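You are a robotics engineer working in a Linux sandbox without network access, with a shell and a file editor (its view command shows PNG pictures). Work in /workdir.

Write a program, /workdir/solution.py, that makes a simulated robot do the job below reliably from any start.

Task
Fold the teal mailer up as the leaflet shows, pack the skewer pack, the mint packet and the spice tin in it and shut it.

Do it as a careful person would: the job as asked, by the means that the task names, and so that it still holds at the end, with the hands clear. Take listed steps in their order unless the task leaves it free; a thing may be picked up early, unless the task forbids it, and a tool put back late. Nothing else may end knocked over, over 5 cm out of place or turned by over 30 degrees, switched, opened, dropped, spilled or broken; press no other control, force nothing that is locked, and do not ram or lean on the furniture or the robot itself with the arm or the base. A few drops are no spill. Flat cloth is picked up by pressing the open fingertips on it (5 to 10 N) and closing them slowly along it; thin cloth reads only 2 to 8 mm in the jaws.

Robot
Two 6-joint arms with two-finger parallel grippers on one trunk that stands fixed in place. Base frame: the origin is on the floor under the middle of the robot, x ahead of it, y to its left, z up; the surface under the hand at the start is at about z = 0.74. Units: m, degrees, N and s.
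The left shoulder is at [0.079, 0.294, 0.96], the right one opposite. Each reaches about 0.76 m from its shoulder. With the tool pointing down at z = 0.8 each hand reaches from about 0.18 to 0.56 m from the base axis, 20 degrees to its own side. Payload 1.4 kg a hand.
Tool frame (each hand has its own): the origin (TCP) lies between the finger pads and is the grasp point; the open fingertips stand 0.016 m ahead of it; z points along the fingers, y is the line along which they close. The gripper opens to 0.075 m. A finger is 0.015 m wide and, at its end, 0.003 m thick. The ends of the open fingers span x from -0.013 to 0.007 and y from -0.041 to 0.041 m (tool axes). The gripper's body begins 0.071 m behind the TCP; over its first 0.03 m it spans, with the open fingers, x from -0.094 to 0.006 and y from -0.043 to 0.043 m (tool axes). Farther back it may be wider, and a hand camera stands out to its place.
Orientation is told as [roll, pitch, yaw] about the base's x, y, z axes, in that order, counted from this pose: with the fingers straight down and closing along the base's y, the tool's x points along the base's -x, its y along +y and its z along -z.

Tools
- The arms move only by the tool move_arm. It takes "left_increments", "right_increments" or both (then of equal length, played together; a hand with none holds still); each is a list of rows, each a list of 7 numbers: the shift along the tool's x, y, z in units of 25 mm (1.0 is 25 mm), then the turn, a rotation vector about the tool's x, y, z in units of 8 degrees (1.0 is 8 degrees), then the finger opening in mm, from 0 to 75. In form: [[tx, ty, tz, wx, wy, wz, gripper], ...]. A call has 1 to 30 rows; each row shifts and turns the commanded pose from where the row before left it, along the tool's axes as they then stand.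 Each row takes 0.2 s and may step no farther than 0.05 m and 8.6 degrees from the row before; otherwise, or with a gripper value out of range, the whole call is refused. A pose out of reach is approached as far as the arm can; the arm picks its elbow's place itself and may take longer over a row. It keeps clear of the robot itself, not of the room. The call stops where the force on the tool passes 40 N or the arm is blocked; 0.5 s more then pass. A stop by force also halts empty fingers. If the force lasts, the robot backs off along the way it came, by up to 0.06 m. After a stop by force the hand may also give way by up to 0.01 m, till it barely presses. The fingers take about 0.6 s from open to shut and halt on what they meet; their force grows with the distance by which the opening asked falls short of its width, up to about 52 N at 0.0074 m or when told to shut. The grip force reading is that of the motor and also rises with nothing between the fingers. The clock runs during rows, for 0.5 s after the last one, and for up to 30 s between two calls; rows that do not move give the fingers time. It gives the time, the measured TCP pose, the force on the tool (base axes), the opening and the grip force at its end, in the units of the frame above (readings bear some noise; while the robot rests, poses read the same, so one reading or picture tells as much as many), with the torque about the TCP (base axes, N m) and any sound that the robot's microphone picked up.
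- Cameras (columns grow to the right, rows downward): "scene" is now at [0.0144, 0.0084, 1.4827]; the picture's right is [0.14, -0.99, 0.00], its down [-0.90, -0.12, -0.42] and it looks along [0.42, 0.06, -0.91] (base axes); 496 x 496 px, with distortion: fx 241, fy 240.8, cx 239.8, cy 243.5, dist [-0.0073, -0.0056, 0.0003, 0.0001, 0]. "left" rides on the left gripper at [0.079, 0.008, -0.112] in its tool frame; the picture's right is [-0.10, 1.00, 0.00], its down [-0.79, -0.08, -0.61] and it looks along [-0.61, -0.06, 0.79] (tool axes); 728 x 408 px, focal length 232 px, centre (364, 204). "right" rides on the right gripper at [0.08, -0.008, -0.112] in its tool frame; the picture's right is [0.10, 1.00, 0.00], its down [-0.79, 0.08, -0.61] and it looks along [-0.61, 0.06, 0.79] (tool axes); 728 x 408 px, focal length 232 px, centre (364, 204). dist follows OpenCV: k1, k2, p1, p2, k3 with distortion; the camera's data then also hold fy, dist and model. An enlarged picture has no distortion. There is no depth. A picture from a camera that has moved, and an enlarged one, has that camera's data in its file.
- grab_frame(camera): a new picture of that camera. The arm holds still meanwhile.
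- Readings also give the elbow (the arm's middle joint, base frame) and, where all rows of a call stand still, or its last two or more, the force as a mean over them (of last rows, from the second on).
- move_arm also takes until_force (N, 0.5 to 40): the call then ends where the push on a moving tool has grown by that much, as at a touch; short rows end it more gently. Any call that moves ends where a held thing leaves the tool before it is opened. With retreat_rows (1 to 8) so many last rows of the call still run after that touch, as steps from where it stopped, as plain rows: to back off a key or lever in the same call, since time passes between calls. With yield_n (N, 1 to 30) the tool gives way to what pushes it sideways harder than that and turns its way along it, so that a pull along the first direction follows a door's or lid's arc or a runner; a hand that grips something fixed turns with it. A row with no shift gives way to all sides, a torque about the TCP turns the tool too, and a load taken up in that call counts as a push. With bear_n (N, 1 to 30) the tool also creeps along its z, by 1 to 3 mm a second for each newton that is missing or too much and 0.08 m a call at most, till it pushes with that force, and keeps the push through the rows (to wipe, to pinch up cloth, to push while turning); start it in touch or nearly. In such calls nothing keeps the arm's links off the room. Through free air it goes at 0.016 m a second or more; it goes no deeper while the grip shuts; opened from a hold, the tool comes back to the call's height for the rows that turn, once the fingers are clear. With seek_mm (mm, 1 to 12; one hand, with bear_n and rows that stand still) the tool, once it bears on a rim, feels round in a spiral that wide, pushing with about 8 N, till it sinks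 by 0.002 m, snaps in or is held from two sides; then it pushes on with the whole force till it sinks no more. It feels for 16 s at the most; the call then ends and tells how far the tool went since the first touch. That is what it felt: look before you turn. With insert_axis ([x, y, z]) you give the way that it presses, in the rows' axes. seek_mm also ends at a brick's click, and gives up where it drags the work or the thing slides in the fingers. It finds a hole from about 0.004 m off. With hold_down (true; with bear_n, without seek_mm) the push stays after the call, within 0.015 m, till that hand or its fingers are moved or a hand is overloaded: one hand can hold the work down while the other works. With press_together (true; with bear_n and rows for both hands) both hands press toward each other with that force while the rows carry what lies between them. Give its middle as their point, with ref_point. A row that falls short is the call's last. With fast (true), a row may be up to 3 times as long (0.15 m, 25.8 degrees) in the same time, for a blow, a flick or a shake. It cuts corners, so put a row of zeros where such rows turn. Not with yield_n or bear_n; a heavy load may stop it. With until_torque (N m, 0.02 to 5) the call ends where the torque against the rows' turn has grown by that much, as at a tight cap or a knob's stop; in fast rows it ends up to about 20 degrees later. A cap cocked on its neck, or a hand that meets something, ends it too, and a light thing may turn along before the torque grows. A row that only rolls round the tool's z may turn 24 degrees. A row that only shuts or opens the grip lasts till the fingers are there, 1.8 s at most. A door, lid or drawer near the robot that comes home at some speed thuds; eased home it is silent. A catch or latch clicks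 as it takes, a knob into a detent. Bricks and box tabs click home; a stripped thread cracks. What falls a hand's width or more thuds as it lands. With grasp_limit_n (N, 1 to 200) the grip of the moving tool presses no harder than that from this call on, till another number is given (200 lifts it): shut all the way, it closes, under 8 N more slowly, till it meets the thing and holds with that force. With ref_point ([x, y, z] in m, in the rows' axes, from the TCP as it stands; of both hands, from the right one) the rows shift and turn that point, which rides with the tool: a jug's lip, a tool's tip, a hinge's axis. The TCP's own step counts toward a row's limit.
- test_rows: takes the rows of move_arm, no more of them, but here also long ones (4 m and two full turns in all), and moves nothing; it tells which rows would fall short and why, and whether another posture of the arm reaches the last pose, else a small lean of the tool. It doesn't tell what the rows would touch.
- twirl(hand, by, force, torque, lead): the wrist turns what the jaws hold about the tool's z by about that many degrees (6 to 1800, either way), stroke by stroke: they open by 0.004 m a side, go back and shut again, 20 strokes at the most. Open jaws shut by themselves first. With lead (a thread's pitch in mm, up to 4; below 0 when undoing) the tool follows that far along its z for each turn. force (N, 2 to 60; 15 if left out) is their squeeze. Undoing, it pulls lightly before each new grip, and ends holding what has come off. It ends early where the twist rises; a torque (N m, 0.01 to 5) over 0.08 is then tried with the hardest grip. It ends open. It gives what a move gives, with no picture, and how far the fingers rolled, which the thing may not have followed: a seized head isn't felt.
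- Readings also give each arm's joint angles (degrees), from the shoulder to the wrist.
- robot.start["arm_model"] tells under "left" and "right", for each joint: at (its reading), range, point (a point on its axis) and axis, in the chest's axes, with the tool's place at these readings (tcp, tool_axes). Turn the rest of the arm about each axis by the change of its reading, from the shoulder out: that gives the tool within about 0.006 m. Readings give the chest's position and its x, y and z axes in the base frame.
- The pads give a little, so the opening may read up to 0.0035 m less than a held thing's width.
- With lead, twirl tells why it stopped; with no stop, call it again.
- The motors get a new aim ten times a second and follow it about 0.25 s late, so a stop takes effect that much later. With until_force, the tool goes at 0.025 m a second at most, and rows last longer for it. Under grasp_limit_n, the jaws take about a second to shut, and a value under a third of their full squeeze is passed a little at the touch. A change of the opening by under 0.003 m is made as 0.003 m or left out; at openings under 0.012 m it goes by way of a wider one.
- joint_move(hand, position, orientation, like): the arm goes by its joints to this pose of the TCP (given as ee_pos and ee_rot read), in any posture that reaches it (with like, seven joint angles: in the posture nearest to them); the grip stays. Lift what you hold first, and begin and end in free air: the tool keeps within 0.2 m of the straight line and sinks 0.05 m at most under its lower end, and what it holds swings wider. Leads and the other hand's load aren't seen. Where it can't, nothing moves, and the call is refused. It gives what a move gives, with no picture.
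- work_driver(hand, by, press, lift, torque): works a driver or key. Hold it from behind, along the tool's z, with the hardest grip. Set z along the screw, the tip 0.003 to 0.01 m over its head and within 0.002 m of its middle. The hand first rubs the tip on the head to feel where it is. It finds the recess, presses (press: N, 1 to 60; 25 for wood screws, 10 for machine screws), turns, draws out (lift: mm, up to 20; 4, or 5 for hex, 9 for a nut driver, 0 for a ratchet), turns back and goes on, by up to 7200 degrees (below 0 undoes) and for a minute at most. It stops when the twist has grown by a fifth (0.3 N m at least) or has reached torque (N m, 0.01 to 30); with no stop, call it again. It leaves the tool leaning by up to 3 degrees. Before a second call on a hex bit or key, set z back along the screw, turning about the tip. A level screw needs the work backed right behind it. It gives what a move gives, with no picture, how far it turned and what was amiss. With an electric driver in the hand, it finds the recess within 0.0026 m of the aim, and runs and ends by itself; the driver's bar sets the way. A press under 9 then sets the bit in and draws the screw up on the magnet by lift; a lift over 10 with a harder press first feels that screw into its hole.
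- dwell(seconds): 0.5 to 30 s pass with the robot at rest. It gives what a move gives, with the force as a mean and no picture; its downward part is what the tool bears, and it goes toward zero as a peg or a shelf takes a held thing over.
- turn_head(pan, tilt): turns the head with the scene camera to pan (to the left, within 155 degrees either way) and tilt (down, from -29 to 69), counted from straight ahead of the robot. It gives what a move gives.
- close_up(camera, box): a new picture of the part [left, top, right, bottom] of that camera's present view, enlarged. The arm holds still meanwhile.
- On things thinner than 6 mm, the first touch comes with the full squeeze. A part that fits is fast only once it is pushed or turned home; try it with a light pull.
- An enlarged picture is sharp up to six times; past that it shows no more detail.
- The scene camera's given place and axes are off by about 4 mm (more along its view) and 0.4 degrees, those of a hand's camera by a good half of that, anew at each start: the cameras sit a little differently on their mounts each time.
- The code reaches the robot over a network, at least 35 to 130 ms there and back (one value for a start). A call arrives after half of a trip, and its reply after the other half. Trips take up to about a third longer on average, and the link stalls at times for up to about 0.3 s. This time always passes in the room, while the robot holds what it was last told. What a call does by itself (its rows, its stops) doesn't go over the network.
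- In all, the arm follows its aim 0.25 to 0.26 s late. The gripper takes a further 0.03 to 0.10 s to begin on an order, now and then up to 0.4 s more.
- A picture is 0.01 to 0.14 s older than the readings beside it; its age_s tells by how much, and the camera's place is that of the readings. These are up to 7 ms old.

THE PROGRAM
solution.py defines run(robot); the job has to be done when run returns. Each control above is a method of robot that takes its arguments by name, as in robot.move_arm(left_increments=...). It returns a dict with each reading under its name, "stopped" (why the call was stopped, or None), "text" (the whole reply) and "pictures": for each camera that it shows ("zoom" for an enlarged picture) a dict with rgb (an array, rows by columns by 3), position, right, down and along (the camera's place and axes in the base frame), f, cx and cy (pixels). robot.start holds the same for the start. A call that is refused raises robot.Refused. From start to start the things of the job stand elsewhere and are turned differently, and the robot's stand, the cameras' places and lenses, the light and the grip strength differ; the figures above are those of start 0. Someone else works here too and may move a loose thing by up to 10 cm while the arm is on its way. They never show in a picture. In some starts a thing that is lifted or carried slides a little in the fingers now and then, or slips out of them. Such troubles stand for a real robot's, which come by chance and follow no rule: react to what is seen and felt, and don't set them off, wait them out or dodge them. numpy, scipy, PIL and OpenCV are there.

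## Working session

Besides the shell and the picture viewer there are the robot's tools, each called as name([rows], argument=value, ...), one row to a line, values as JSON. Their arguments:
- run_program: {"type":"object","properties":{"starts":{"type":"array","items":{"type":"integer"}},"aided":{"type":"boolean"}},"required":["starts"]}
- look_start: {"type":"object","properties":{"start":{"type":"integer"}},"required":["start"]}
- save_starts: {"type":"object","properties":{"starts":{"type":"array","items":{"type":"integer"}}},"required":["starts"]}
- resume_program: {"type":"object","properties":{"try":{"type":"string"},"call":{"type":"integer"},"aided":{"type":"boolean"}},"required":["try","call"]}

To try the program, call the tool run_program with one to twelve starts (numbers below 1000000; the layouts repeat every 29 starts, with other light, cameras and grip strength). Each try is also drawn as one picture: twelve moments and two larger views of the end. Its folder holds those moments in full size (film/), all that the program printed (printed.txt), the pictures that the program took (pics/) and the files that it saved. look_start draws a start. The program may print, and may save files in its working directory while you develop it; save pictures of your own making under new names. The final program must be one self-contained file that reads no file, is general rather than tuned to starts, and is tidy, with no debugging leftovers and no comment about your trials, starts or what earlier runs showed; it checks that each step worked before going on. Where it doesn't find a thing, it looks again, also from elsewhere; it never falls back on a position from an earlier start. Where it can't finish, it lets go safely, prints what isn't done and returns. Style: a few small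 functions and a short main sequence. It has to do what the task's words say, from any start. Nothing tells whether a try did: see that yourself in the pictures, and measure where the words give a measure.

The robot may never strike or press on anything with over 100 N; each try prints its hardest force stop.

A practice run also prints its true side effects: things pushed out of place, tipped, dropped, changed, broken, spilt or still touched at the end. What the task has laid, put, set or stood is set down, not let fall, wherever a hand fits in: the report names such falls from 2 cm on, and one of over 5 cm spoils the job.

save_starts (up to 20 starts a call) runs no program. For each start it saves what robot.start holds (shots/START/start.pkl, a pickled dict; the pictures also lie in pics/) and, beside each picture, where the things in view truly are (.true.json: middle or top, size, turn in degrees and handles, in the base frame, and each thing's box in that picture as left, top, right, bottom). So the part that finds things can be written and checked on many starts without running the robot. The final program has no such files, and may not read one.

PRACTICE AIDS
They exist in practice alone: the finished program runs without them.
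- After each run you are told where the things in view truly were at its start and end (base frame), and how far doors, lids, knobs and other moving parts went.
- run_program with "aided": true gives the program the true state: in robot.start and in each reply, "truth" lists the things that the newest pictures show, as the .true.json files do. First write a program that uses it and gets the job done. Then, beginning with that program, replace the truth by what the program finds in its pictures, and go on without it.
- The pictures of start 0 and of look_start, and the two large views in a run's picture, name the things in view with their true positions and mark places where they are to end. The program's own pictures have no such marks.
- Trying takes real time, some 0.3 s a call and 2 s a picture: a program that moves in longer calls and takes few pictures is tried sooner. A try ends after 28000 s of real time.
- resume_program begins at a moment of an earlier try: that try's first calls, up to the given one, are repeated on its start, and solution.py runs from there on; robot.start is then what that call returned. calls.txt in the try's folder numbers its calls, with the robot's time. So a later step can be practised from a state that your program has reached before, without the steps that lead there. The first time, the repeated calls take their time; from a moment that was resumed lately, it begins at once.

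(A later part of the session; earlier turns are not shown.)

```bash
cd /workdir && cat dev/fold.py
```

```text
UP = np.array([0, 0, 1.0])
CREASE = 1.1
def rest(angle): return max(0, 0.63 * (angle - 12))
def hold(g, arm, box, p, lean, force=16, over=100):
    """press the blank to the table at p with the shut fingertips"""
    g.go(arm, box.hand((*p, over), lean), width=0, step=0.04, turn=8)
    g.reach(arm, box.hand((*p, 20), lean), step=0.02); g.go(arm, box.hand((*p, 5), lean), step=0.004)
    g.go(arm, arm.goal(), push=-force * UP); say(g, 'hold', arm, box)
def brace(arm, push): return [(arm.aim, arm.width, np.array(push, float))]
def lift_off(g, arm, by=0.1):
    g.play({arm: brace(arm, [0, 0, 0])}); g.go(arm, shifted(arm.goal(), by * UP), step=0.04)
def pry(g, arm, holder, box, edge, inward, arm_mm, x, force, lift, top, name=None, width=40):
    """raise a flat panel by its edge, with the friction of one finger pad"""
    inward = np.array([*inward, 0.])
    z = 0.12 * inward - UP; R = box.tool((0, 0, 0), z, x)[:3, :3]; way = box.way(inward)
    pad = np.array([0, -np.sign(R[:, 1] @ way) * width / 2000, TIP[2]])
    pose = lambda s, h: box.tool(np.array([*edge, h]) + s * inward, z, x, pad)
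    g.go(arm, pose(-12, 100), pose(-12, 25), width=width, step=0.04, turn=8)
    g.reach(arm, pose(-8, 14)); g.go(arm, pose(-8, 2), step=0.004); g.go(arm, arm.goal(), push=-3 * UP); say(g, 'down', arm, box, pad)
    h = box.local(at(arm, pad))[2]; down = holder.push
    g.go(arm, pose(0, h), push=2 * way - 2 * UP, step=0.003)
    g.play({arm: brace(arm, force * way - 2 * UP), holder: brace(holder, down - 0.4 * force * way)})
    track = []; q = arm.aim; a = 0
    while a < top:
        a += np.degrees(min(2.5 + a / 5, 7) / arm_mm); r = np.radians(a); k = np.radians(max(0, a - 20))
        q = arm.joints(pose(arm_mm * (1 - np.cos(r)), h + arm_mm * np.sin(r)), q); trace(q, {name: a} if name else {})
        track.append((q, width, force * min(1, 1.3 - a / 100) * (np.cos(k) * way - np.sin(k) * UP) + UP * min(a / 2, lift)))
    say(g, 'in', arm, box, pad)
    g.play({arm: track}); say(g, f'pry {h:.1f}', arm, box, pad)
    g.take(g.robot.dwell(seconds=2))
    g.play({arm: brace(arm, [0, 0, 0]), holder: brace(holder, down)})
    g.go(arm, shifted(arm.goal(), 0.012 * (UP - way)), pose(-15, arm_mm * np.sin(r) + 15), step=0.03)
def against(box, name, bent, p, lean, gap=0):
    """pose with the shut fingertips at the point p of a panel's outer face"""
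    R = box.hand((0, 0, 0), lean)[:3, :3]; n = box.way(UP, name, bent)
    return tool(box.point((*p, -gap - 6 * abs(n @ R[:, 0]) - 3 * abs(n @ R[:, 1])), name, bent), R[:, 2], R[:, 0])
def follow(g, arm, keys, pose, step, width, chunk=4, gain=0.6, wait=0, tip=TIP, quiet=False):
    """move through the key rows, read between them by pose(row) -> (pose, push, bent), leaning harder where the hand lags"""
    track = []; q = arm.aim; keys = np.array(keys, float)
    if not gain: arm.extra = 0 * arm.extra
    for a, b in zip(keys, keys[1:]):
        n = int((np.abs(b - a) / step).max()) + 1
        for i in range(1, n + 1):
            T, push, bent = pose(*(a + (b - a) * i / n)); q = arm.joints(T, q); trace(q, bent); track.append((q, width, push))
    track += [track[-1]] * int(wait * chunk / (0.6 + 0.2 * chunk))
    for i in range(0, len(track), chunk):
        g.play({arm: track[i:i + chunk]}); quiet or say(g, "go", arm, g.box, tip)
        arm.extra = np.clip(arm.extra + gain * (arm.aim - arm.q), -0.1, 0.1)
    g.box.angle.update(bent)
def pad_of(box, lean, way, width=40):
    """the tip of the finger that lies on the side away from `way`"""
    R = box.hand((0, 0, 0), lean)[:3, :3]
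    return np.array([0, -np.sign(R[:, 1] @ box.way(way)) * width / 2000, TIP[2]])
def tent(g, box):
    L, R = g.left, g.right; V = -70; lean = (0, 8, -90); pad = pad_of(box, lean, (1, 0, 0), 30)
    g.go(R, box.hand((-140, -100, 120), lean), step=0.04, turn=8, width=30)
    hold(g, L, box, (108, 0), (-80, 44, -40), 18); true_box(g, box)
    g.reach(R, box.hand((-143, V, 40), lean, pad), box.hand((-140, V, 14), lean, pad)); g.go(R, box.hand((-140, V, 2), lean, pad), step=0.004); g.go(R, R.goal(), push=-3 * UP); say(g, 'down', R, box, pad)
    h = box.local(at(R, pad))[2]; down = L.push
    def edge(a, tilt, deep, inward, up):
        r = np.radians(a); c, s = np.cos(r), np.sin(r)
        return box.hand((61.5 - 193 * c, V, h + 193 * s), (0, tilt, -90), pad - [0, 0, deep / 1000]), box.way([inward * c + up * s, inward / 8, up * c - inward * s]), {}
    g.go(R, edge(0, 8, 0, 0, 0)[0], push=box.way([2, 0, -2]), step=0.003)
    g.play({R: brace(R, edge(0, 8, 0, 9, -2)[1]), L: brace(L, down - box.way([4, 0, 0]))}); say(g, 'in', R, box, pad)
    follow(g, R, [(0, 8, 0, 9, -1), (1.5, 8, 0, 9, 1.5), (4, 10, 0, 9, 2), (15, 22, 1, 9, 2), (30, 30, 4, 8, 2), (48, 30, 8, 6, 2)], edge, [1, 2, 2, 9, 1.2], 30, chunk=10, gain=0, tip=pad)
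    g.take(g.robot.dwell(seconds=6)); say(g, 'top', R, box, pad)
    g.play({L: brace(L, down)})
    follow(g, R, [(48, 30, 8, 3, 0), (14, 20, 8, 0, 0)], edge, [4, 4, 2, 9, 1.2], 30, chunk=30, gain=0, tip=pad)
    g.go(R, shifted(R.goal(), box.way([-0.02, 0, 0.0])), shifted(R.goal(), box.way([-0.02, -0.02, 0.03]))); box.angle.update(back=12); true_box(g, box); say(g, 'V'); save(g, 'V')
def front_wall3(g, box):
    L, R = g.left, g.right; V = -50; rise = np.radians(box.angle['back'])
    def grip(wall, down=5): return pinch_pose(box, 'front', {'front': wall}, (-107, V), 47, -1), -down * UP, {'front': wall}
    T = grip(62)[0]; low = np.array([0, -0.0375 * np.sign(T[2, 1]), TIP[2]]); edge = 61.5 - 193 * np.cos(rise)
    under = lambda ahead, h: tool(box.point((edge + ahead, V, h)), T[:3, 2], T[:3, 0], low)
    g.go(R, under(-12, 70), width=75, step=0.04, turn=8); g.reach(R, under(-6, 22), step=0.015); g.go(R, under(0, 11), step=0.003); say(g, 'before', R, box, low)
    g.go(R, under(16, 11), step=0.004); say(g, 'under', R, box, low); zoom(g)
    track = g.track(R, [T], step=0.005)
    g.play({R: [(q, w, p) for (q, _, p), w in zip(track, np.linspace(75, 0, len(track) + 1)[1:])] + [(track[-1][0], 0, -3 * UP)] * 3}); say(g, 'pinch', R, box); zoom(g)
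    check(R.opening > 0.001, 'no pinch')
    g.play({L: brace(L, [0, 0, 0])}); g.go(L, shifted(L.goal(), [0.0, 0.03, 0.06]), shifted(L.goal(), [-0.03, 0.2, 0.12]), step=0.04); say(g, 'holder off', R, box)
    follow(g, R, [(62, 3), (100, 6), (150, 6)], grip, 5, 0, chunk=6, gain=0); zoom(g)
    g.take(g.robot.dwell(seconds=9)); say(g, 'held', R, box)
    follow(g, R, [(150, 6), (84, 3)], grip, 6, 0, chunk=30, gain=0)
    g.go(R, R.goal(), width=40); g.go(R, shifted(R.goal(), -0.06 * R.goal()[:3, 2])); box.angle.update(front=80); true_box(g, box); say(g, 'free'); zoom(g); save(g, 'front')
def pinch_front(g, arm, box, v=-50, heading=30):
    at_wall = lambda r, a=78: pinch_pose(box, "front", {"front": a}, (-61.5 - r, v), heading, -1)
    g.go(arm, at_wall(110), width=36, step=0.04, turn=8); g.reach(arm, at_wall(85), at_wall(45), step=0.02)
    g.play({arm: [(arm.aim, 0, np.zeros(3))] * 4 + [(arm.aim, 0, -6 * UP)]}); check(arm.opening > 0.001, 'no front')
    g.go(arm, at_wall(45, 62), push=-6 * UP); say(g, 'front held', arm, box); return at_wall
def let_go(g, arm, by=0.06, width=40):
    g.play({arm: [(arm.aim, arm.width, np.zeros(3))] + [(arm.aim, width, np.zeros(3))] * 2}); T = arm.goal(); g.go(arm, shifted(T, -by * T[:3, 2]), step=0.02)
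def back_wall3(g, box):
    L, R = g.left, g.right; W = ('wing', 1)
    def slot(back, lid, wing, heading, ahead=0, up=0):
        bent = {'back': back, 'lid': lid, W: wing}
        return pinch_pose(box, W, bent, (192, 120), heading, -1), box.way([ahead, 0, up]), bent
    g.go(L, box.hand((180, 200, 130), (-62, 60, -80)), step=0.04, turn=8, width=40)
    g.go(R, shifted(R.goal(), 0.06 * UP))
    hold(g, R, box, (8, -18), (63, 22, -30), over=150); true_box(g, box); a = box.angle['back']
    T = slot(a, 0, 30, -72)[0]; z, x = T[:3, 2], T[:3, 0]; low = np.array([0, -0.02 * np.sign(T[2, 1]), TIP[2]]); h = max(9, 130 * np.sin(np.radians(a)) - 16); u = 61.5 + 130 * np.cos(np.radians(a))
    g.reach(L, box.tool((u - 10, 172, h + 20), z, x, low), step=0.02); g.go(L, box.tool((u - 9, 165, h), z, x, low), step=0.004); say(g, 'before', L, box, low); zoom(g)
    g.go(L, box.tool((u + 2, 122, h), z, x, low), step=0.008); say(g, 'under', L, box, low)
    g.go(L, slot(a + 2, 2, 30, -73)[0], width=14, step=0.005); g.play({L: [(L.aim, 0, L.push)] * 5}); say(g, 'slot', L, box); save(g, 'slot'); check(L.opening > 0.001, 'no wing')
    follow(g, L, [(a + 2, 2, 30, -73, 0, 2), (35, 3, 27, -82, -1, 2), (60, 3, 26, -92, -1.5, 2), (80, 0, 18, -102, -2, 0), (86, 0, 16, -102, -2, -9)], slot, [4, 4, 4, 4, 2, 3], 0, chunk=15, gain=0)
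    lift_off(g, R, 0.1); g.go(R, box.hand((-20, -230, 150), (63, 35, -30)), box.hand((90, -220, 110), (80, 55, -30)), step=0.04, turn=8); say(g, 'alone', L, box); save(g, 'alone')
    end = (158, -14, 0, -100, 0, -10)
    up = [(86, 0, 16, -102, -2, -9), (110, 0, 12, -104, -4, -10), (135, -8, 4, -104, -3, -10), end]
    follow(g, L, up, slot, 4, 0, wait=9, gain=0.4); zoom(g); g.robot.grab_frame(camera='right')
    follow(g, L, [end, (120, -8, 8, -102, -1, -5), (90, -5, 16, -100, 0, -3)], slot, 6, 0, chunk=30, gain=0)
    let_go(g, L); true_box(g, box); say(g, 'free'); zoom(g); g.robot.grab_frame(camera='right'); save(g, 'back')
def sided(s, lean): return s * lean[0], lean[1], s * lean[2]
def aside(box, s): return box.hand((-40, s * 215, 140), sided(s, (-60, 42, -75)))
def ears(g, box, s):
    arm, holder = (g.left, g.right)[::s]
    g.play({a: g.track(a, [aside(box, a.sign)], 0, step=0.04, turn=8) for a in g.arms})
    g.go(holder, box.hand((-10, -s * 110, 125), sided(s, (60, 30, -33))), step=0.04, turn=8)
    hold(g, holder, box, (12, -s * 13), sided(s, (60, 27, -33)), over=105); true_box(g, box)
    for name, e, keys in ((('back ear', s), 1, [(-10, -72, 55, -90, 22), (-10, -72, 55, -90, 0), (90, -58, 52, -108, 0), (130, -42, 47, -124, 0), (163, -31, 50, -120, 0)]),
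                          (('front ear', s), -1, [(0, -50, 55, -90, 22), (0, -50, 55, -90, 0), (90, -70, 55, -98, 0), (130, -78, 57, -100, 0), (163, -85, 62, -90, 0)])):
        def push(a, az, tilt, roll, gap, out=0): return against(box, name, {name: a}, (e * 97, s * (141 + out)), sided(s, (az, tilt, roll)), gap), np.zeros(3), {name: a}
        T = push(*keys[0], 45)[0]
        g.go(arm, shifted(T, 0.02 * UP), step=0.04, turn=8); g.reach(arm, push(*keys[0])[0]); say(g, 'before', arm, box)
        follow(g, arm, keys, push, [9, 6, 6, 6, 8], 0, chunk=7, gain=0); g.settle(arm); say(g, 'in', arm, box); zoom(g)
        g.take(g.robot.dwell(seconds=6)); say(g, 'held', arm, box)
        follow(g, arm, [keys[4], keys[3], keys[2], (75, *keys[2][1:4], 20)], push, [12, 8, 8, 8, 10], 0, chunk=30, gain=0); box.angle[name] = 88
        g.go(arm, shifted(arm.goal(), box.way([0, s * 0.05, 0.02]))); say(g, 'free'); zoom(g)
    lift_off(g, holder, 0.1); g.go(holder, box.hand((-10, -s * 110, 125), sided(s, (60, 30, -33))), step=0.04, turn=8); true_box(g, box); save(g, f'ears{s}')
def astride(box, s, u, v, h, tilt, lean, tip=TIP):
    """pose with the jaws across a side wall; tilt: toward the box, lean: toward the lid"""
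    t, l = np.radians([tilt, lean]); way = np.array([0, -s * np.sin(t), -np.cos(t)]); ahead = np.array([1., 0, 0])
    return box.tool((u, s * v, h), np.cos(l) * way + np.sin(l) * ahead, np.sin(l) * way - np.cos(l) * ahead, tip)
def rolled(s, outer, over):
    top = min(0.82 * over, 90); return {('outer', s): outer, ('top', s): top, ('inner', s): over - top}
def roll_pose(box, s, outer, over, tilt, width, lean=38, u=0, reach=42):
    bent = rolled(s, outer, over); p = box.local(box.point((0, s * (181 + reach), 0), ('inner', s), bent))
    return astride(box, s, u, s * p[1], p[2], tilt, lean, TIP - [0, s * width / 2000, 0]), bent
def square_up(g, box, s):
    arm = (g.left, g.right)[::s][0]
    pose = lambda u, v, h: box.hand((u, s * v, h), sided(s, (-65 + u / 4, 57, 0)))
    g.go(arm, pose(-30, 150, 110), width=0, step=0.04, turn=8)
    for e in (-1, 1):
        g.go(arm, pose(e * 40, 82, 85)); g.go(arm, pose(e * 40, 82, 68), step=0.004); g.go(arm, arm.goal(), push=-4 * UP); say(g, 'on ear', arm, box)
        for u, h in ((30, 66), (20, 62), (10, 56)): g.go(arm, pose(e * u, 82, h), push=-4 * UP, step=0.004); say(g, 'press', arm, box)
        zoom(g); g.go(arm, pose(e * 10, 82, 85))
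    g.go(arm, pose(0, 170, 130)); true_box(g, box); say(g, 'square')
def side(g, box, s):
    arm, holder = (g.left, g.right)[::s]; inward = box.way([0, -s, 0]); O = ('outer', s)
    g.go(holder, box.hand((-10, -s * 110, 135), sided(s, (60, 30, -33))), width=0, step=0.04, turn=8)
    hold(g, holder, box, (8, -s * 42), sided(s, (62, 25, -29)), over=105); true_box(g, box); save(g, f'held{s}')
def pry_side(g, box, s):
    arm, holder = (g.left, g.right)[::s]; inward = box.way([0, -s, 0]); O = ('outer', s)
    pad = TIP + [0, s * 0.02, 0]; at_edge = lambda v, h, lean=0, tilt=8: astride(box, s, 0, v, h, tilt, lean, pad)
    g.go(arm, at_edge(262, 90), at_edge(262, 25), width=40, step=0.04, turn=8); g.reach(arm, at_edge(259, 14)); g.go(arm, at_edge(259, 2), step=0.004); g.go(arm, arm.goal(), push=-3 * UP); say(g, 'down', arm, box, pad)
    h = box.local(at(arm, pad))[2]; g.go(arm, at_edge(249, h), push=2 * inward - 2 * UP, step=0.003)
    def edge(a, force, up):
        r = np.radians(a); c, n = np.cos(r), np.sin(r); k = 0.85 * r
        return astride(box, s, 0, 176 + 73 * c, h + 73 * n, 8 + a / 8, 14 * r * r, pad), (force * np.cos(k) + up * np.sin(k)) * inward + (up * np.cos(k) - force * np.sin(k)) * UP, {('top', s): a}
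    g.play({arm: brace(arm, 6.5 * inward - 2 * UP)}); say(g, 'in', arm, box, pad)
    follow(g, arm, [(0, 6.5, -1), (4, 6.5, 1), (30, 6.5, 1), (68, 6, 1)], edge, [3.5, 9, 9], 40, chunk=4, gain=0, tip=pad); zoom(g)
    g.take(g.robot.dwell(seconds=2))
    follow(g, arm, [(68, 3, 0), (35, 0, 0)], edge, 8, 40, chunk=30, gain=0, tip=pad)
    g.go(arm, shifted(arm.goal(), -0.04 * inward)); say(g, 'raised'); zoom(g); save(g, f'raised{s}')
def roll(g, box, s):
    arm, holder = (g.left, g.right)[::s]; inward = box.way([0, -s, 0])
    keys = np.array([(0, 25, 50, 0), (20, 38, 57, 10), (45, 42, 60, 50), (70, 45, 60, 75), (90, 55, 58, 75), (90, 90, 37, 63), (90, 135, 7, 40), (90, 160, -13, 32), (90, 170, -13, 24), (90, 180, -13, 16), (90, 180, -4, 9)], float)
    T = roll_pose(box, s, *keys[0])[0]
    g.go(arm, shifted(T, -0.045 * inward + 0.02 * UP), width=0); g.reach(arm, shifted(T, -0.04 * inward - 0.004 * UP)); g.go(arm, shifted(T, -0.004 * UP), step=0.01); say(g, 'under', arm, box)
    for a, b in zip(keys, keys[1:]):
        track = []; q = arm.aim
        for k in np.linspace(a, b, 7)[1:]:
            T, bent = roll_pose(box, s, *k); q = arm.joints(T, q); trace(q, bent); track.append((q, k[3], np.zeros(3)))
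        g.play({arm: track}); say(g, f'roll {b}', arm, box, TIP - [0, s * b[3] / 2000, 0])
    g.heard = ''
    save(g, f'rolled{s}'); g.go(arm, astride(box, s, 4, 100, 20, 0, 41), step=0.004, push=-3 * UP, width=14); say(g, 'palm', arm, box)
    for force in (14, 20, 22):
        g.play({arm: [(arm.aim, w, -force * UP) for w in (12, 0, 0, 0, 14, 14, 14)]}); say(g, f'lock {force}', arm, box)
        if 'click' in g.heard: break
    g.play({arm: [(arm.aim, 14, -f * UP) for f in (14, 7, 0)] + [(arm.aim, 36, 0 * UP)] * 2}); g.go(arm, shifted(arm.goal(), 0.075 * UP)); g.go(arm, aside(box, s), step=0.04, turn=8)
    lift_off(g, holder, 0.1); g.go(holder, box.hand((-10, -s * 110, 135), sided(s, (60, 30, -33))), aside(box, -s), step=0.04, turn=8)
    true_box(g, box); box.angle.update(rolled(s, 90, 180)); say(g, 'locked'); zoom(g); save(g, f'locked{s}')
def wing(g, box, s, most=153):
    arm = (g.left, g.right)[::s][0]; name = ('wing', s)
    keys = [(-10, -80, 62, -90, 22, 0), (-10, -80, 62, -90, 0, 0), (15, -77, 61, -92, 0, 3), (90, -68, 60, -100, 0, 4), (130, -55, 58, -110, 0, 3), (most, -45, 60, -110, 0, 2)]
    def push(a, az, tilt, roll, gap, force, out=0):
        return against(box, name, {name: a}, (188, s * (139 + out)), sided(s, (az, tilt, roll)), gap), force * box.way(UP, name, {name: a - 25}), {name: a}
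    T = push(*keys[0], 45)[0]
    g.go(arm, shifted(T, 0.02 * UP), step=0.04, turn=8, width=0); g.reach(arm, push(*keys[0])[0]); say(g, 'before', arm, box)
    follow(g, arm, keys, push, [7, 6, 6, 6, 8, 2], 0, chunk=4, gain=0); g.settle(arm); say(g, 'in', arm, box); zoom(g)
    g.take(g.robot.dwell(seconds=6)); say(g, 'held', arm, box)
    follow(g, arm, [keys[5], (*keys[4][:5], 0), (*keys[3][:5], 0), (75, *keys[3][1:4], 20, 0)], push, [12, 8, 8, 8, 10, 2], 0, chunk=30, gain=0); box.angle[name] = 88
    g.go(arm, shifted(arm.goal(), box.way([0, s * 0.07, 0.02]))); say(g, 'free')
def tuck_grip(box, s, t, lid=None, down=0):
    bent = {'tuck': t} if lid is None else {'tuck': t, 'lid': lid}
    return pinch_pose(box, 'tuck', bent, (294, s * 62), -s * 102, -s), -down * UP, bent
def take_tuck(g, box, s):
    arm = (g.left, g.right)[::s][0]; T = tuck_grip(box, s, box.angle['tuck'])[0]
    g.go(arm, shifted(T, -0.075 * T[:3, 2]), width=36, step=0.04, turn=8); g.reach(arm, shifted(T, -0.04 * T[:3, 2]), T, step=0.015); say(g, 'around', arm, box)
    g.play({arm: [(arm.aim, 0, 0 * UP)] * 4}); say(g, 'pinch', arm, box); check(arm.opening > 0.001, 'no tuck')
def tuck(g, box):
    L, R = g.left, g.right; grip = lambda *k: tuck_grip(box, -1, *k)
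    take_tuck(g, box, -1)
    follow(g, R, [(0, box.angle['lid'], 0), (15, 4, 6), (104, 3, 6)], grip, [5, 2, 2], 0, chunk=6, gain=0); zoom(g)
    g.take(g.robot.dwell(seconds=6)); say(g, 'held', R, box)
    follow(g, R, [(104, 3, 6), (58, 1, 6)], grip, 6, 0, chunk=30, gain=0); true_box(g, box); save(g, 'tuck')
    wing(g, box, 1); let_go(g, R, 0.08, 36); true_box(g, box); say(g, 'let go'); save(g, 'wing1')
    take_tuck(g, box, 1); g.go(L, L.goal(), push=-6 * UP); true_box(g, box); wing(g, box, -1); let_go(g, L, 0.08, 36); true_box(g, box); say(g, 'let go'); save(g, 'wing-1')
def shut_pose(box, lid, t, tilt, width, r=42):
    lean = (0, tilt, -90); bent = {'lid': lid, 'tuck': t}
    return box.hand(box.local(box.point((252 + r, 0, 0), 'tuck', bent)), lean, pad_of(box, lean, (1, 0, 0), width)), bent
def shut(g, box):
    R = g.right; t0 = box.angle['tuck']
    keys = np.array([(0, t0, 50, 52, 0), (3, t0 + 10, 48, 52, 4), (12, 105, 30, 52, 5), (26, 112, 10, 46, 5), (30, 118, 10, 36, 5), (45, 118, 22, 36, 3), (58, 118, 33, 36, 2), (67, 114, 40, 39, 2)], float)
    T = shut_pose(box, *keys[0, :4])[0]
    g.go(R, shifted(T, [-0.03, -0.15, 0.03]), shifted(T, [-0.02, 0, 0.03]), width=52, step=0.04, turn=8); g.reach(R, shifted(T, 0.008 * UP)); say(g, 'over', R, box, pad_of(box, (0, 50, -90), (1, 0, 0), 40))
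    for a, b in zip(keys, keys[1:]):
        track = []; q = R.aim
        for k in np.linspace(a, b, 7)[1:]:
            T, bent = shut_pose(box, *k[:4]); q = R.joints(T, q); trace(q, bent); track.append((q, k[3], -k[4] * UP))
        g.play({R: track}); say(g, f'shut {b}', R, box, pad_of(box, (0, b[2], -90), (1, 0, 0), b[3]))
    save(g, 'tucked')
    for lid, width, force in ((74, 48, 2), (80, 60, 3), (88, 66, 4), (90, 66, 8), (90, 66, 14)):
        lean = (0, 30, -90); pad = pad_of(box, lean, (-1, 0, 0), width)
        g.go(R, box.hand(box.local(box.point((226, 0, 0), 'lid', {'lid': lid})), lean, pad), width=width, push=-force * UP, step=0.004); say(g, f'lid {lid}', R, box, pad)
    g.take(g.robot.dwell(seconds=10)); lift_off(g, R, 0.06); say(g, 'off'); g.take(g.robot.dwell(seconds=10)); say(g, 'later'); zoom(g); save(g, 'shut')
```

```bash
cd /workdir && cat dev/mock2.py dev/geo2.py dev/t1.py dev/t2.py dev/t3.py dev/t4.py; cat dev/box.py; cat dev/lab.py; cat b.sh v.sh
```

```text
"""dry run of solution.py on an ideal robot: python3 dev/mock2.py [start]"""
import sys, json, pickle, numpy as np, os
os.chdir('/tmp')
MOCK = True
exec(compile(open('/workdir/solution.py').read(), 'solution.py', 'exec'))
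n = int(sys.argv[1]) if len(sys.argv) > 1 else 0
exec(open('/workdir/dev/geo2.py').read())
_play = Rig.play; worst = {}; TRACE = {}; BENT = [None]; LOW = []
def where():
    f = sys._getframe(2)
    while f.f_code.co_name in ('go', 'reach', 'play', 'route', '<listcomp>', '<lambda>', '<dictcomp>', 'insist', 'follow', 'solve', 'logged', 'together'): f = f.f_back
    return f'{f.f_code.co_name}:{f.f_lineno}<{f.f_back.f_code.co_name}:{f.f_back.f_lineno}'
def _check(g, state, box, key):
    P = {a: arm_pts(a, q + a.offsets, w) for a, (q, w, f) in state.items()}
    C = {a: arm_pts(a, q + a.forward(q)[1][:3].T @ f / STIFFNESS + np.where(a.drift > 0, FRICTION[0], -FRICTION[1]) * a.drift, w) for a, (q, w, f) in state.items()}
    def note(kind, d, lim, what):
        if d < lim and d < worst.get((key, kind), (9e9,))[0]: worst[key, kind] = (d, what)
    d, a, b = gap(*P.values()); note('arms', d, 20, f'{a}-{b}')
    d, a, b = gap(*C.values()); note('ARMS CMD', d, 12, f'{a}-{b}')
    note('FOREARM CMD', forearm(*C.values()), 45, '')
    for a, parts in C.items():
        X = np.vstack([v for k, v in parts.items() if k != 'l1']); note('TRUNK CMD', np.maximum(np.hypot(X[:, 0], np.maximum(abs(X[:, 1]) - 120, 0)) - 150, X[:, 2] - 920).min(), 15, a.name)
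    for a, parts in P.items():
        for k, X in parts.items():
            if box is not None: LOW.append((key, box.local(X[X[:, 2] < TABLE + 24])))
            if k == 'finger': X = X.reshape(2, len(FINGER), 3)[:, FINGER[:, 2] < -25].reshape(-1, 3)
            if k != 'l1': note('table', X[:, 2].min() - 740, 8, a.name + ' ' + k)
            if box is not None and k != 'l1':
                for nme, panel in PANELS.items():
                    Y = seen_from(box.frame(nme), X); Y = Y[abs(Y[:, 2] - 1.5) < 5]
                    if len(Y) and panel.covers(Y).any(): note(f'hit {nme}', abs(Y[panel.covers(Y), 2] - 1.5).min(), 5, a.name + ' ' + k + f' {box.angles[nme]:.0f}')
def play(g, routes):
    n = max(map(len, routes.values())); key = where()
    for i in sorted({*range(0, n, 2), n - 1}):
        st = {a: routes[a][min(i, len(routes[a]) - 1)] if a in routes else a.stay()[0] for a in g.arms}
        box = globals().get('TRUE', [None])[0]
        for q, _, _ in st.values():
            if q.tobytes() in TRACE and box is not None: box = TRUE[0] = box.bent(TRACE[q.tobytes()])
        _check(g, st, box, key)
    return _play(g, routes)
Rig.play = play
_solve = Arm.solve; _bent = Mailer.bent
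def bent(box, angles): BENT[0] = angles; return _bent(box, angles)
Mailer.bent = bent
def solve(a, T, q, *k, **kw):
    try: q = _solve(a, T, q, *k, **kw)
    except Trouble:
        if not (k or kw): print('UNREACHABLE', where(), a.name, T[:3, 3].round(), T[:3, 2].round(2), np.degrees(q).round())
        raise
    if sys._getframe(1).f_code.co_name == 'follow' and BENT[0]: TRACE[q.tobytes()] = BENT[0]
    BENT[0] = None
    turned = np.degrees(np.linalg.norm(step_between(a.forward(q + a.offsets)[0], T)[1])); key = (where(), 'leaned')
    if turned > 3 and turned > worst.get(key, (0,))[0] and not (k or kw): worst[key] = (turned, a.name + str(np.degrees(q).round()))
    return q
Arm.solve = solve
class Robot:
    Refused = RuntimeError
    def __init__(s):
        s.start = pickle.load(open(f'/workdir/shots/{n}/start.pkl', 'rb')); T = {}
        for c in ('scene', 'left', 'right'):
            for t in json.load(open(f'/workdir/shots/{n}/pics/000_{c}.true.json'))['things']: T[t['name']] = t
        s.things = T; s.r = dict(s.start); s.t = 0; s.rig = Rig(s)
        s.q = {a: a.joints for a in s.rig.arms}; s.qc = dict(s.q); s.cmd = {a: a.order for a in s.rig.arms}
    def move_arm(s, **kw):
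        for a in s.rig.arms:
            h = a.name
            for r in kw.get(h + '_increments', []):
                assert np.linalg.norm(r[:3]) <= 2 and np.linalg.norm(r[3:6]) <= 8.6 / 8 and 0 <= r[6] <= 75, r
                s.cmd[a] = s.cmd[a] @ nudge(np.r_[np.array(r[:3]) * 25, np.radians(np.array(r[3:6]) * 8)])
                lim = a.limits.copy(); a.limits = lim - MARGIN
                try: s.qc[a] = _solve(a, s.cmd[a], s.qc[a], 2)
                except Trouble: print('MOCK short', h, s.cmd[a][:3, 3])
                a.limits = lim
                s.q[a] = np.clip(s.q[a], s.qc[a] - FRICTION[0], s.qc[a] - FRICTION[1]); s.r[h + '_width'] = max(r[6], 2.5) / 1000
            F = a.forward(s.q[a])[0]; s.r[h + '_ee_pos'] = list(F[:3, 3] / 1000); s.r[h + '_ee_rot'] = list(Rotation.from_matrix(F[:3, :3] * [-1, 1, -1]).as_euler('xyz', degrees=True))
            s.r[h + '_joint angles'] = list(np.insert(np.degrees(s.q[a]), 2, 0))
        s.t += 0.6 + 0.2 * max(len(kw.get(h + '_increments', [])) for h in ('left', 'right')); s.r['time_s'] = round(s.t, 1); s.r['sound'] = 'click, click'
        return dict(s.r)
    def dwell(s, seconds): s.t += seconds; return dict(s.r)
    def joint_move(s, **kw): return dict(s.r)
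    def turn_head(s, **kw): return dict(s.r)
    def grab_frame(s, camera): return {'pictures': {camera: s.start['pictures'][camera]}}
    def close_up(s, camera, box): return {'pictures': {'zoom': s.start['pictures'][camera]}}
if os.path.exists('log.txt'): os.remove('log.txt')
r = Robot()
if os.path.exists('/workdir/dev/mockhooks.py') and 'Job' in globals(): exec(open('/workdir/dev/mockhooks.py').read())
try: run(r)
finally:
    for (k, kind), (d, what) in worst.items(): print(k, kind, round(d), what)
    pickle.dump(LOW, open('/tmp/low.pkl', 'wb'))
print('mock ok', round(r.t), 's')
"""offline surface points of arm and hand"""
from scipy.spatial import cKDTree
def _boxpts(lo, hi, n=12):
    g = [np.linspace(a, b, max(2, int(abs(b - a) / n) + 2)) for a, b in zip(lo, hi)]
    P = np.stack(np.meshgrid(*g, indexing='ij'), -1).reshape(-1, 3)
    return P[((P == lo) | (P == hi)).any(1)]
def _cyl(a, b, r, n=12):
    a, b = np.array(a, float), np.array(b, float); d = (b - a) / np.linalg.norm(b - a); e = np.cross(d, [.3, .5, .8]); e /= np.linalg.norm(e); f = np.cross(d, e)
    t = np.linspace(0, 1, int(np.linalg.norm(b - a) / n) + 2); w = np.linspace(0, 2 * np.pi, max(5, int(6.3 * r / n)), endpoint=False)
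    ring = np.outer(np.cos(w), e) + np.outer(np.sin(w), f)
    return np.vstack([a + (b - a) * k + r * ring for k in t] + [a + r / 2 * ring, b + r / 2 * ring])
_Z = np.arange(16, -56, -3.); _X = np.interp(-_Z, [-16, 0, 20, 32, 44], [-6, -22, -43, -58, -94]); _Y = np.interp(-_Z, [-16, 0, 20, 42, 55], [3, 7, 14, 25, 27])
FINGER = np.array([(x, y, z) for z, x0, y0 in zip(_Z, _X, _Y) for x in np.linspace(x0, 6, max(3, int((6 - x0) / 7))) for y in (0, y0)])
BODY = np.vstack([_boxpts([-94, -45, -85], [6, 45, -56]), _cyl([-44, 0, -85], [-44, 0, -196], 29), _boxpts([-92, -15, -105], [-72, 15, -85])])
def hand_pts(w, sign=1):
    cam = np.vstack([_cyl([-15, 0, -125], [80, 8 * sign, -125], 6), _boxpts([78, 8 * sign - 13, -133], [104, 8 * sign + 13, -106])])
    return {'finger': np.vstack([FINGER + [0, w / 2, 0], FINGER * [1, -1, 1] - [0, w / 2, 0]]) , 'body': BODY, 'cam': cam}
LINKS = {1: _cyl([80, 0, 960], [80, 0, 1224], 42, 20), 2: np.vstack([_cyl([80, 0, 1224], [20, 0, 1280], 38, 20), _cyl([20, 0, 1280], [20, 0, 1469], 32, 15), _cyl([20, -35, 1469], [20, 35, 1469], 32)]),
         3: np.vstack([_cyl([20, 0, 1469], [-45, 0, 1500], 25), _cyl([-19, 0, 1543], [-80, 0, 1543], 30)])}
def arm_pts(ch, q, w):
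    out = {}; sign = ch.side; T = ch.forward(q)[0]
    if not hasattr(ch, 'inv0'): ch.inv0 = np.linalg.inv(ch.forward(np.zeros(6))[0])
    for k, P in hand_pts(w, sign).items(): out[k] = P @ T[:3, :3].T + T[:3, 3]
    for j, P in LINKS.items():
        D = ch.forward(np.r_[q[:j + 1], np.zeros(5 - j)])[0] @ ch.inv0
        out[f'l{j}'] = (P + [0, 300 * sign, 0]) @ D[:3, :3].T + D[:3, 3]
    return out
def gap(A, B):
    ka = np.concatenate([[k] * len(v) for k, v in A.items()]); kb = np.concatenate([[k] * len(v) for k, v in B.items()])
    d, i = cKDTree(np.vstack(list(A.values()))).query(np.vstack(list(B.values())), distance_upper_bound=150); j = d.argmin()
    return (d[j], ka[i[j]], kb[j]) if np.isfinite(d[j]) else (150, '', '')
def forearm(A, B): return min(gap({'l2': A['l2']}, B)[0], gap({'l2': B['l2']}, A)[0])
import pickle,time,glob,sys
for f in sorted(glob.glob('/workdir/src/[1-4]*.py')): exec(open(f).read())
np.set_printoptions(precision=1,suppress=True,linewidth=200)
def overlay(view,pic,box):
    im=cv2.resize(pic['rgb'][...,::-1],None,fx=2,fy=2); eye=view.camera[:3,3]
    for u,v in view.edges*2+.5: im[int(round(v))%im.shape[0],int(round(u))%im.shape[1]]=(0,255,255)
    for u,v in view.pixels(box.rims(eye)[box.rims_in_sight(eye)])*2+.5:
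        if abs(u)<9999 and abs(v)<9999: cv2.circle(im,(int(round(u)),int(round(v))),1,(0,0,255),-1)
    return im
def true_place(d):
    T={t['name']:t for t in d['wide']['truth']}; m=T['teal mailer']; H=[]
    for r in [d['wide'],d['start']]+[p[2] for p in d['pics']]: T.update({t['name']:t for t in r['truth']})
    v=np.subtract(T['teal mailer left inner wall']['handles'][0],T['teal mailer right inner wall']['handles'][0])
    return np.array([1000*m['centre'][0],1000*m['centre'][1],wrapped(bearing(v)-90)]),T
class R: pass
if __name__=='__main__':
  ims=[]
  for n in (0,6,12,14,23,24):
    d=pickle.load(open(f'/workdir/runs/063_start{n}/data.pkl','rb')); tp,T=true_place(d); t0=time.time()
    pic=d['wide']['pictures']['zoom']; v=View(pic); box=find_mailer(v,Mailer([450,80,0]),{},range(0,360,6)); print(n,tp,'wide',box.place-tp,round(explained(v,box)),len(v.edges),round(time.time()-t0,1))
    pic=d['zooms'][0]['pictures']['zoom']; v=View(pic); box=find_mailer(v,box,{}); print('  zoom',box.place-tp,round(explained(v,box)),len(v.edges),round(time.time()-t0,1))
    if n in (0,14): ims.append(overlay(v,pic,box))
    r=R(); r.start=d['start']; rig=Rig(r); shots=[]
    for name,reply,p in d['pics']:
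        rig.reply=reply; arm=getattr(rig,name); shots.append((arm,arm.joints,View(p['pictures'][name])))
    b2=calibrate(rig,box,shots); print('  cal',b2.place-tp,np.degrees(rig.left.offsets),np.degrees(rig.right.offsets),round(time.time()-t0,1))
    print('  ',[f'{explained(v,box)/len(v.edges):.2f}' for _,_,v in shots])
  cv2.imwrite('/tmp/m.png',np.hstack(ims))
exec(open('/workdir/dev/t1.py').read().split("if __name__")[0])
D=[]
for n in (0,6,12,14,23,24):
    d=pickle.load(open(f'/workdir/runs/063_start{n}/data.pkl','rb')); tp,T=true_place(d); box=Mailer(tp)
    r=R(); r.start=d['start']; rig=Rig(r); prev={a.name:None for a in rig.arms}
    for name,reply,p in d['pics']:
        rig.reply=reply; arm=getattr(rig,name); v=View(p['pictures'][name]); c0=v.camera.copy(); q=arm.joints
        cam,cov=sight_camera(v,box,c0); cam,cov=sight_camera(v,box,cam)
        E=arm.forward(q)[0]; arm.reset(reply)
        D.append(dict(n=n,name=name,q=q,prev=prev[name],c0=c0,cam=cam,cov=cov,start={k:x for k,x in d['start'].items() if k!='pictures'},read=arm.order,F=reply[name+'_wrist_force'],M=reply[name+'_wrist_torque'])); prev[name]=q
        if n in (): print(n,name,np.degrees(q),'fk-read',step_between(E,arm.order)[0],'mount',(np.linalg.inv(arm.order)@c0)[:3,3],'d',cam[:3,3]-c0[:3,3],np.degrees(turn_of(cam[:3,:3]@c0[:3,:3].T)),'sd',np.sqrt(np.diag(cov))*[1,1,1,57,57,57])
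pickle.dump(D,open('/tmp/D.pkl','wb'))
exec(open('/workdir/dev/t1.py').read().split("if __name__")[0])
np.set_printoptions(precision=2)
D=pickle.load(open('/tmp/D.pkl','rb'))
def grav(arm,q):
    link=np.eye(4); A=[];P=[]
    for axis,pivot,angle in zip(arm.axes,arm.pivots,q-arm.zero): A.append(link[:3,:3]@axis); P.append(carry(link,pivot)); link=link@hinged(pivot,axis*angle)
    T=link@arm.tool
    coms=[(1,(P[1]+P[2])/2,1.2),(2,(P[2]+P[3])/2,1.0),(3,P[4],0.45),(4,P[5],0.4),(5,carry(T,[-35,0,-90]),0.7)]
    return np.array([sum(np.cross(c-P[j],[0,0,-9.81*m])@A[j] for k,c,m in coms if k>=j) for j in range(6)])/1000
def design(S,terms,mean):
    r=R(); r.start=S[0]['start']; arm=getattr(Rig(r),S[0]['name']); A=[];b=[];W=[]
    M=[np.linalg.inv(arm.forward(s['q'])[0])@s['c0'] for s in S]; Mm=frame(np.mean([m[:3,3] for m in M],0),Rotation.from_matrix([m[:3,:3] for m in M]).mean().as_matrix())
    for s,m in zip(S,M):
        m=Mm if mean else m; q=s['q']; T,J=arm.forward(q,m[:3,3]); C=T@m; Rt=np.kron(np.eye(2),C[:3,:3].T); J=Rt@J; g=grav(arm,q)
        d=np.sign(q-s['prev']) if s['prev'] is not None else 0*q
        base=Rt@np.block([[np.eye(3),-np.cross(np.eye(3),C[:3,3]-arm.pivots[0])],[np.zeros((3,3)),np.eye(3)]])
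        T0,J0=arm.forward(q); Jp=J0[:3]; N=np.eye(6)-np.linalg.pinv(Jp)@Jp
        Jr=J0.copy(); Jr[:3]=np.cross(J0[3:].T,C[:3,3]-T0[:3,3]).T; Jr=Rt@Jr
        Wd=np.diag([1,1,1,3,3,3.]); N2=np.eye(6)-Wd@np.linalg.pinv(Jp@Wd)@Jp
        rb=Rt@np.vstack([np.cross(np.eye(3),C[:3,3]-T0[:3,3]).T,np.eye(3)])
        tau=J0.T@np.r_[s['F'],1000*np.array(s['M'])]/1000
        cols=dict(rot=(Jr,[.06]*6),null=(J@N,[.06]*6),null2=(J@N2,[.06]*6),rb=(rb,[.05]*3),small=(J,[.01]*6),tau=(J*tau,[.003]*3+[.03]*3),tsign=(J*np.tanh(tau/np.array([.3,.3,.3,.03,.03,.03])),[.006]*6),
                  gplay=((J*np.tanh((tau+g)/np.array([.3,.3,.3,.03,.03,.03]))),[.006]*6),off=(J,[.06]*6),mount=(np.eye(6),[2.5]*3+[.005]*3),grav=((J*g)[:,1:5],[.003,.003,.02,.02]),play=(J*d,[.01]*6),gsign=((J*np.tanh(g/.1))[:,3:],[.01]*3),scale=(J*(q-np.mean([s['q'] for s in S],0)),[.02]*6),
                  base=(base,[3]*3+[.01]*3),basep=(base[:,:3],[4]*3),link=(Rt[:,:3]@np.array([(lambda v:v/np.linalg.norm(v))(arm.forward(np.r_[q[:k+1],np.zeros(5-k)])[0][:3,2]) for k in (1,2)]).T,[3,3]))
        A.append(np.hstack([cols[t][0]*cols[t][1] for t in terms])); sp=np.concatenate([cols[t][1] for t in terms]); b.append(np.concatenate(step_between(C,s['cam'])))
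        W.append(np.linalg.inv(np.linalg.cholesky(s['cov']+np.diag([.7]*3+[.002]*3)**2)))
    return A,b,W,sp
def fit(terms,mean,show=False):
    E=[];L=[]
    for n in (0,6,12,14,23,24):
        for h in ('left','right'):
            S=[s for s in D if s['n']==n and s['name']==h]; A,b,W,sp=design(S,terms,mean)
            def solve(I):
                a=np.vstack([W[i]@A[i] for i in I]); return np.linalg.solve(a.T@a+np.eye(a.shape[1]),a.T@np.concatenate([W[i]@b[i] for i in I]))
            x=solve(range(10)); E+=[W[i]@(b[i]-A[i]@x) for i in range(10)]; L+=[b[i]-A[i]@solve([j for j in range(10) if j!=i]) for i in range(10)]
            if show: print(n,h,np.where(sp<.5,57.3,1)*x*sp)
    L=np.array(L); print(terms,mean,'chi',np.sqrt(np.mean(np.square(E))).round(2),'loo',np.sqrt((L**2).mean(0))*[1,1,1,57,57,57])
if __name__=='__main__':
  for mean in (0,1): fit(['off','mount'],mean)
  for t in ('grav','play','gsign','scale','base','basep','link'): fit(['off','mount',t],0)
exec(open('/workdir/dev/t3.py').read().split("if __name__=='__main__':\n  for mean")[0])
np.set_printoptions(precision=1)
for h in ('left','right'):
    E=[]; M=[]
    for n in (0,6,12,14,23,24):
        S=[s for s in D if s['n']==n and s['name']==h]; A,b,W,sp=design(S,['off','mount','play','basep'],0)
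        a=np.vstack([w@x for w,x in zip(W,A)]); x=np.linalg.solve(a.T@a+np.eye(a.shape[1]),a.T@np.concatenate([w@y for w,y in zip(W,b)]))
        E.append([(y-u@x)*[1,1,1,573,573,573] for u,y in zip(A,b)])
        m=np.array([np.concatenate(step_between(s['read'],s['c0'])) for s in S]); M.append((m-m.mean(0))*[1,1,1,573,573,573])
    E=np.array(E); M=np.array(M)
    for i in range(10): print(h,i,'mean',E[:,i].mean(0),'sd',E[:,i].std(0),'| mount var',M[:,i].mean(0)[:3],M[:,i].std(0)[:3])
d=pickle.load(open('/workdir/runs/063_start0/data.pkl','rb')); p=d['pics'][2][2]; print(list(p),p['text'][:300]); print(d['pics'][2][1]['text'][:900])
# intrinsics check
for n in (0,6,23):
    d=pickle.load(open(f'/workdir/runs/063_start{n}/data.pkl','rb')); tp,T=true_place(d); box=Mailer(tp)
    for h in ('left','right'):
        X=[];Ws=[]
        for s,(name,reply,p) in zip([s for s in D if s['n']==n],d['pics']):
            if name!=h: continue
            v=View(p['pictures'][name]); c=v.centre.copy()
            def state(x): v.camera=s['cam']@nudge(x[:6]); v.focal=232+x[6]; v.centre=c+x[7:]; return box
            x,cov=align(v,state,np.zeros(9),[20]*3+[.1]*3+[10]*3,(3,2,2,2,2)); X.append(x[6:]); Ws.append(np.linalg.inv(cov[6:,6:]))
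        print(n,h,np.linalg.solve(sum(Ws),sum(w@x for w,x in zip(Ws,X))),np.sqrt(np.diag(np.linalg.inv(sum(Ws)))),np.array(X)[:,0])
def mirrored(half): return half + [(u, -v) for u, v in half[::-1]]
# name: parent, hinge point, direction from the hinge to the free end, outline (mm, flat blank)
PANELS = {
    'base': (None, None, None, mirrored([(-61.5, 103), (61.5, 103)])),
    'front': ('base', (-61.5, 0), (-1, 0), mirrored([(-120.5, 0.1), (-123.7, 7.8), (-131.5, 11), (-131.5, 100), (-61.5, 100)])),
    'back': ('base', (61.5, 0), (1, 0), mirrored([(61.5, 100), (131.5, 100)])),
    'lid': ('back', (131.5, 0), (1, 0), mirrored([(131.5, 91.5), (252, 91.5)])),
    'tuck': ('lid', (252, 0), (1, 0), mirrored([(252, 87.5), (300, 87.5), (310, 83), (316, 76), (318, 67)]))}
for _s in (1, -1):
    for _name, _parent, _v, _shape in (
            ('front ear', 'front', 100, [(-64, 100), (-129.5, 100), (-128, 132), (-113, 157), (-64, 157)]),
            ('back ear', 'back', 100, [(64, 100), (129.5, 100), (128, 132), (113, 157), (64, 157)]),
            ('wing', 'lid', 91.5, [(135, 91.5), (138, 103), (142, 112), (149, 122), (160, 135), (175, 146.5), (187, 153.5), (224, 153.5), (247, 91.5)]),
            ('outer', 'base', 103, [(-63, 103), (-63, 174), (63, 174), (63, 103)]),
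            ('top', ('outer', _s), 174, [(-59, 174), (-59, 181), (59, 181), (59, 174)]),
            ('inner', ('top', _s), 181, [(-58.5, 181), (-56, 249), (56, 249), (58.5, 181)])):
        PANELS[_name, _s] = (_parent, (0, _s * _v), (0, _s), [(u, _s * v) for u, v in _shape])
class Mailer:
    def __init__(s, place):
        s.place = place; s.angle = {n: 0.0 for n in PANELS}
    def frame(s, name, bent={}):
        parent, hinge, out, _ = PANELS[name]
        if parent is None: return s.place
        R = rv(np.radians(bent.get(name, s.angle[name])) * np.array([out[1], -out[0], 0])); h = np.array([*hinge, 1.5]) / 1000
        return s.frame(parent, bent) @ T_of(h - R @ h, R)
    def point(s, p, name='base', bent={}):
        F = s.frame(name, bent); return F[:3, :3] @ np.array(p) / 1000 + F[:3, 3]
    def way(s, d, name='base', bent={}): return s.frame(name, bent)[:3, :3] @ np.array(d, float)
    def local(s, X): return (np.asarray(X) - s.place[:3, 3]) @ s.place[:3, :3] * 1000
    def tool(s, p, z, x, tip=TIP, name='base', bent={}): return tool(s.point(p, name, bent), s.way(z, name, bent), s.way(x, name, bent), tip)
    def hand(s, p, lean, tip=TIP): return s.tool(p, *zx(*lean), tip)
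UP = np.array([0, 0, 1.0])
def zx(az, tilt, roll):
    az, tilt, roll = np.radians([az, tilt, roll]); h = np.array([np.cos(az), np.sin(az), 0]); z = np.sin(tilt) * h - np.cos(tilt) * UP
    return z, np.cos(roll) * (-np.cos(tilt) * h - np.sin(tilt) * UP) + np.sin(roll) * np.cross(UP, h)
def pinch_pose(box, name, bent, p, heading, side):
    """pose with the fingertips on both faces of a panel at p; heading: the fingers' way in the flat blank"""
    z = np.array([np.cos(np.radians(heading)), np.sin(np.radians(heading)), 0])
    return box.tool((*p, 1.5), z, side * np.cross(UP, z), TIP, name, bent)
CK = ''
np.set_printoptions(precision=1, suppress=True, linewidth=200)
OFF0 = {'left': [0.82, -3.55, 5.26, -5.98, 0.34, -0.52], 'right': [0.6, -1.65, 2.81, -2.22, 1.68, 2.3]}
NAMES = {'front wall': 'front', 'back wall': 'back', 'lid': 'lid', 'tuck flap': 'tuck'}
for _w, _s in (('left', 1), ('right', -1)):
    for _a, _b in (('front ear',) * 2, ('back ear',) * 2, ('outer wall', 'outer'), ('wall top', 'top'), ('inner wall', 'inner'), ('lid wing', 'wing')): NAMES[f'{_w} {_a}'] = (_b, _s)
def short(n): return n if isinstance(n, str) else 'rl'[n[1] > 0] + ''.join(w[0] for w in n[0].split()).upper()
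def truth(r): return {t['name'].replace('teal mailer ', ''): t for t in r.get('truth', [])}
def true_box(g, box=None):
    T = truth(g.last); box = box or Mailer(np.eye(4))
    if 'teal mailer' in T:
        t = T['teal mailer']; box.place = T_of([*t['centre'][:2], 0.74], rv([0, 0, np.radians(t['yaw'] + 90)]))
    for k, n in NAMES.items():
        if k in T: box.angle[n] = T[k]['now']
    return box
SEEN = {}
def say(g, tag, arm=None, box=None, tip=TIP):
    T = truth(g.last); m = T.get('teal mailer'); now = {short(n): round(T[k]['now']) for k, n in NAMES.items() if k in T}
    if m: now.update(x=round(m['centre'][0] * 1000), y=round(m['centre'][1] * 1000), yaw=round(m['yaw'] + 90), tilt=m['tilt'])
    s = ' '.join(f'{k}={v}' for k, v in now.items() if abs(SEEN.get(k, 0) - v) > (k in 'xy' or abs(v) < 4))
    SEEN.update({k: v for k, v in now.items() if abs(SEEN.get(k, 0) - v) > (k in 'xy' or abs(v) < 4)})
    x = ''; ints = lambda v: ','.join(str(round(a)) for a in v)
    if arm is not None:
        at = lambda P: box.local(P[:3, 3] + P[:3, :3] @ tip)
        x = f"p{ints(at(arm.pose()))} e{ints(at(arm.pose()) - at(arm.goal()))} r{ints(np.degrees(logR(arm.pose()[:3, :3] @ arm.goal()[:3, :3].T)))} F{ints(arm.force)}" + (f' w{arm.opening*1000:.1f}' if abs(arm.opening * 1000 - arm.width) > 0.4 else '')
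    snd = [v for k, v in g.last.items() if 'sound' in k or 'heard' in k]
    log(f"{g.last.get('time_s'):.0f} {tag} {s} | {x} {snd or ''}")
def zoom(g, X=(0.44, 0.01, 0.78), half=75):
    u, v = project(g.robot.start['pictures']['scene'] if 'scene' in g.robot.start.get('pictures', {}) else SCENE0, X)
    return g.robot.close_up(camera='scene', box=[int(u-half), int(v-half), int(u+half), int(v+half)])
SCENE0 = dict(position=[0.0144, 0.0084, 1.4827], right=[0.14, -0.99, 0.0], down=[-0.9, -0.12, -0.42], along=[0.42, 0.06, -0.91], f=241, cx=240, cy=243)
def log(*a):
    with open('log.txt', 'a') as f: print(*a, file=f)
def lab(robot):
    ck = pickle.loads(__import__('base64').b64decode(CK)) if CK else None
    g = Rig(robot, ck['start'] if ck else robot.start); g.take(robot.start)
    for a in g.arms: a.off = np.radians(OFF0[a.side])
    g.box = true_box(g)
    if ck:
        for a, d in zip(g.arms, ck['arms']): a.__dict__.update(d)
        g.box.__dict__.update(ck['box']); g.more = ck['more']
    return g, g.left, g.right, g.box
MOUNT = {h: T_of([x, y, -0.112], Rot.from_matrix(np.array([[-0.1 * s, 1, 0], [-0.79, -0.08 * s, -0.61], [-0.61, -0.06 * s, 0.79]]).T).as_matrix()) for h, x, y, s in (('left', .079, .008, 1), ('right', .08, -.008, -1))}
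def peek(g, arm, X, half=34):
    u, v = project(dict(f=232, cx=364, cy=204), X, arm.pose() @ MOUNT[arm.side])
    u = np.clip(u, half, 728 - half); v = np.clip(v, half, 408 - half)
    return g.robot.close_up(camera=arm.side, box=[int(u-half), int(v-half), int(u+half), int(v+half)])
def at(arm, tip=TIP): return arm.pose()[:3, 3] + arm.pose()[:3, :3] @ tip
TRACE = {}
def trace(q, bent): TRACE[q.tobytes()] = bent
def save(g, name):
    pickle.dump(dict(t=g.last['time_s'], start={k: v for k, v in g.start.items() if k != 'pictures'}, arms=[{k: v for k, v in a.__dict__.items() if k not in ('chain', 'reply')} for a in g.arms], box=g.box.__dict__, more=getattr(g, 'more', None)), open(f'ck_{name}.pkl', 'wb'))
def check(ok, what):
    if not ok and not MOCK: log('FAILED', what); raise SystemError(what)
MOCK = __import__('os').getcwd() == '/tmp'
#!/bin/bash
# [CK=runs/X/ck_name.pkl] b.sh dev/mX.py : build solution.py and dry-run it
cd /workdir; cat dev/kin.py dev/arm.py dev/vis.py dev/box.py dev/lab.py dev/fold.py "$@" > solution.py
if [ -n "$CK" ]; then echo "CK = '$(base64 -w0 $CK)'" >> solution.py
python3 - <<P
import pickle,os
t=pickle.load(open('$CK','rb'))['t']; d=os.path.dirname('$CK')
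L=[l.split() for l in open(d+'/calls.txt')]; print('RESUME',os.path.basename(d),[l[0] for l in L if l[0].isdigit() and abs(float(l[1])-t)<0.06])
P
fi
python3 -m py_compile solution.py && python3 dev/mock.py 2>&1 | tail -${T:-25} | cut -c1-220
#!/bin/bash
cd /workdir; d=$(ls -d runs/* | tail -1); echo $d; cat $d/log.txt; python3 mont.py ${1:-3} ${2:-600} $(ls $d/pics/*.png | grep -v '/000_')
```

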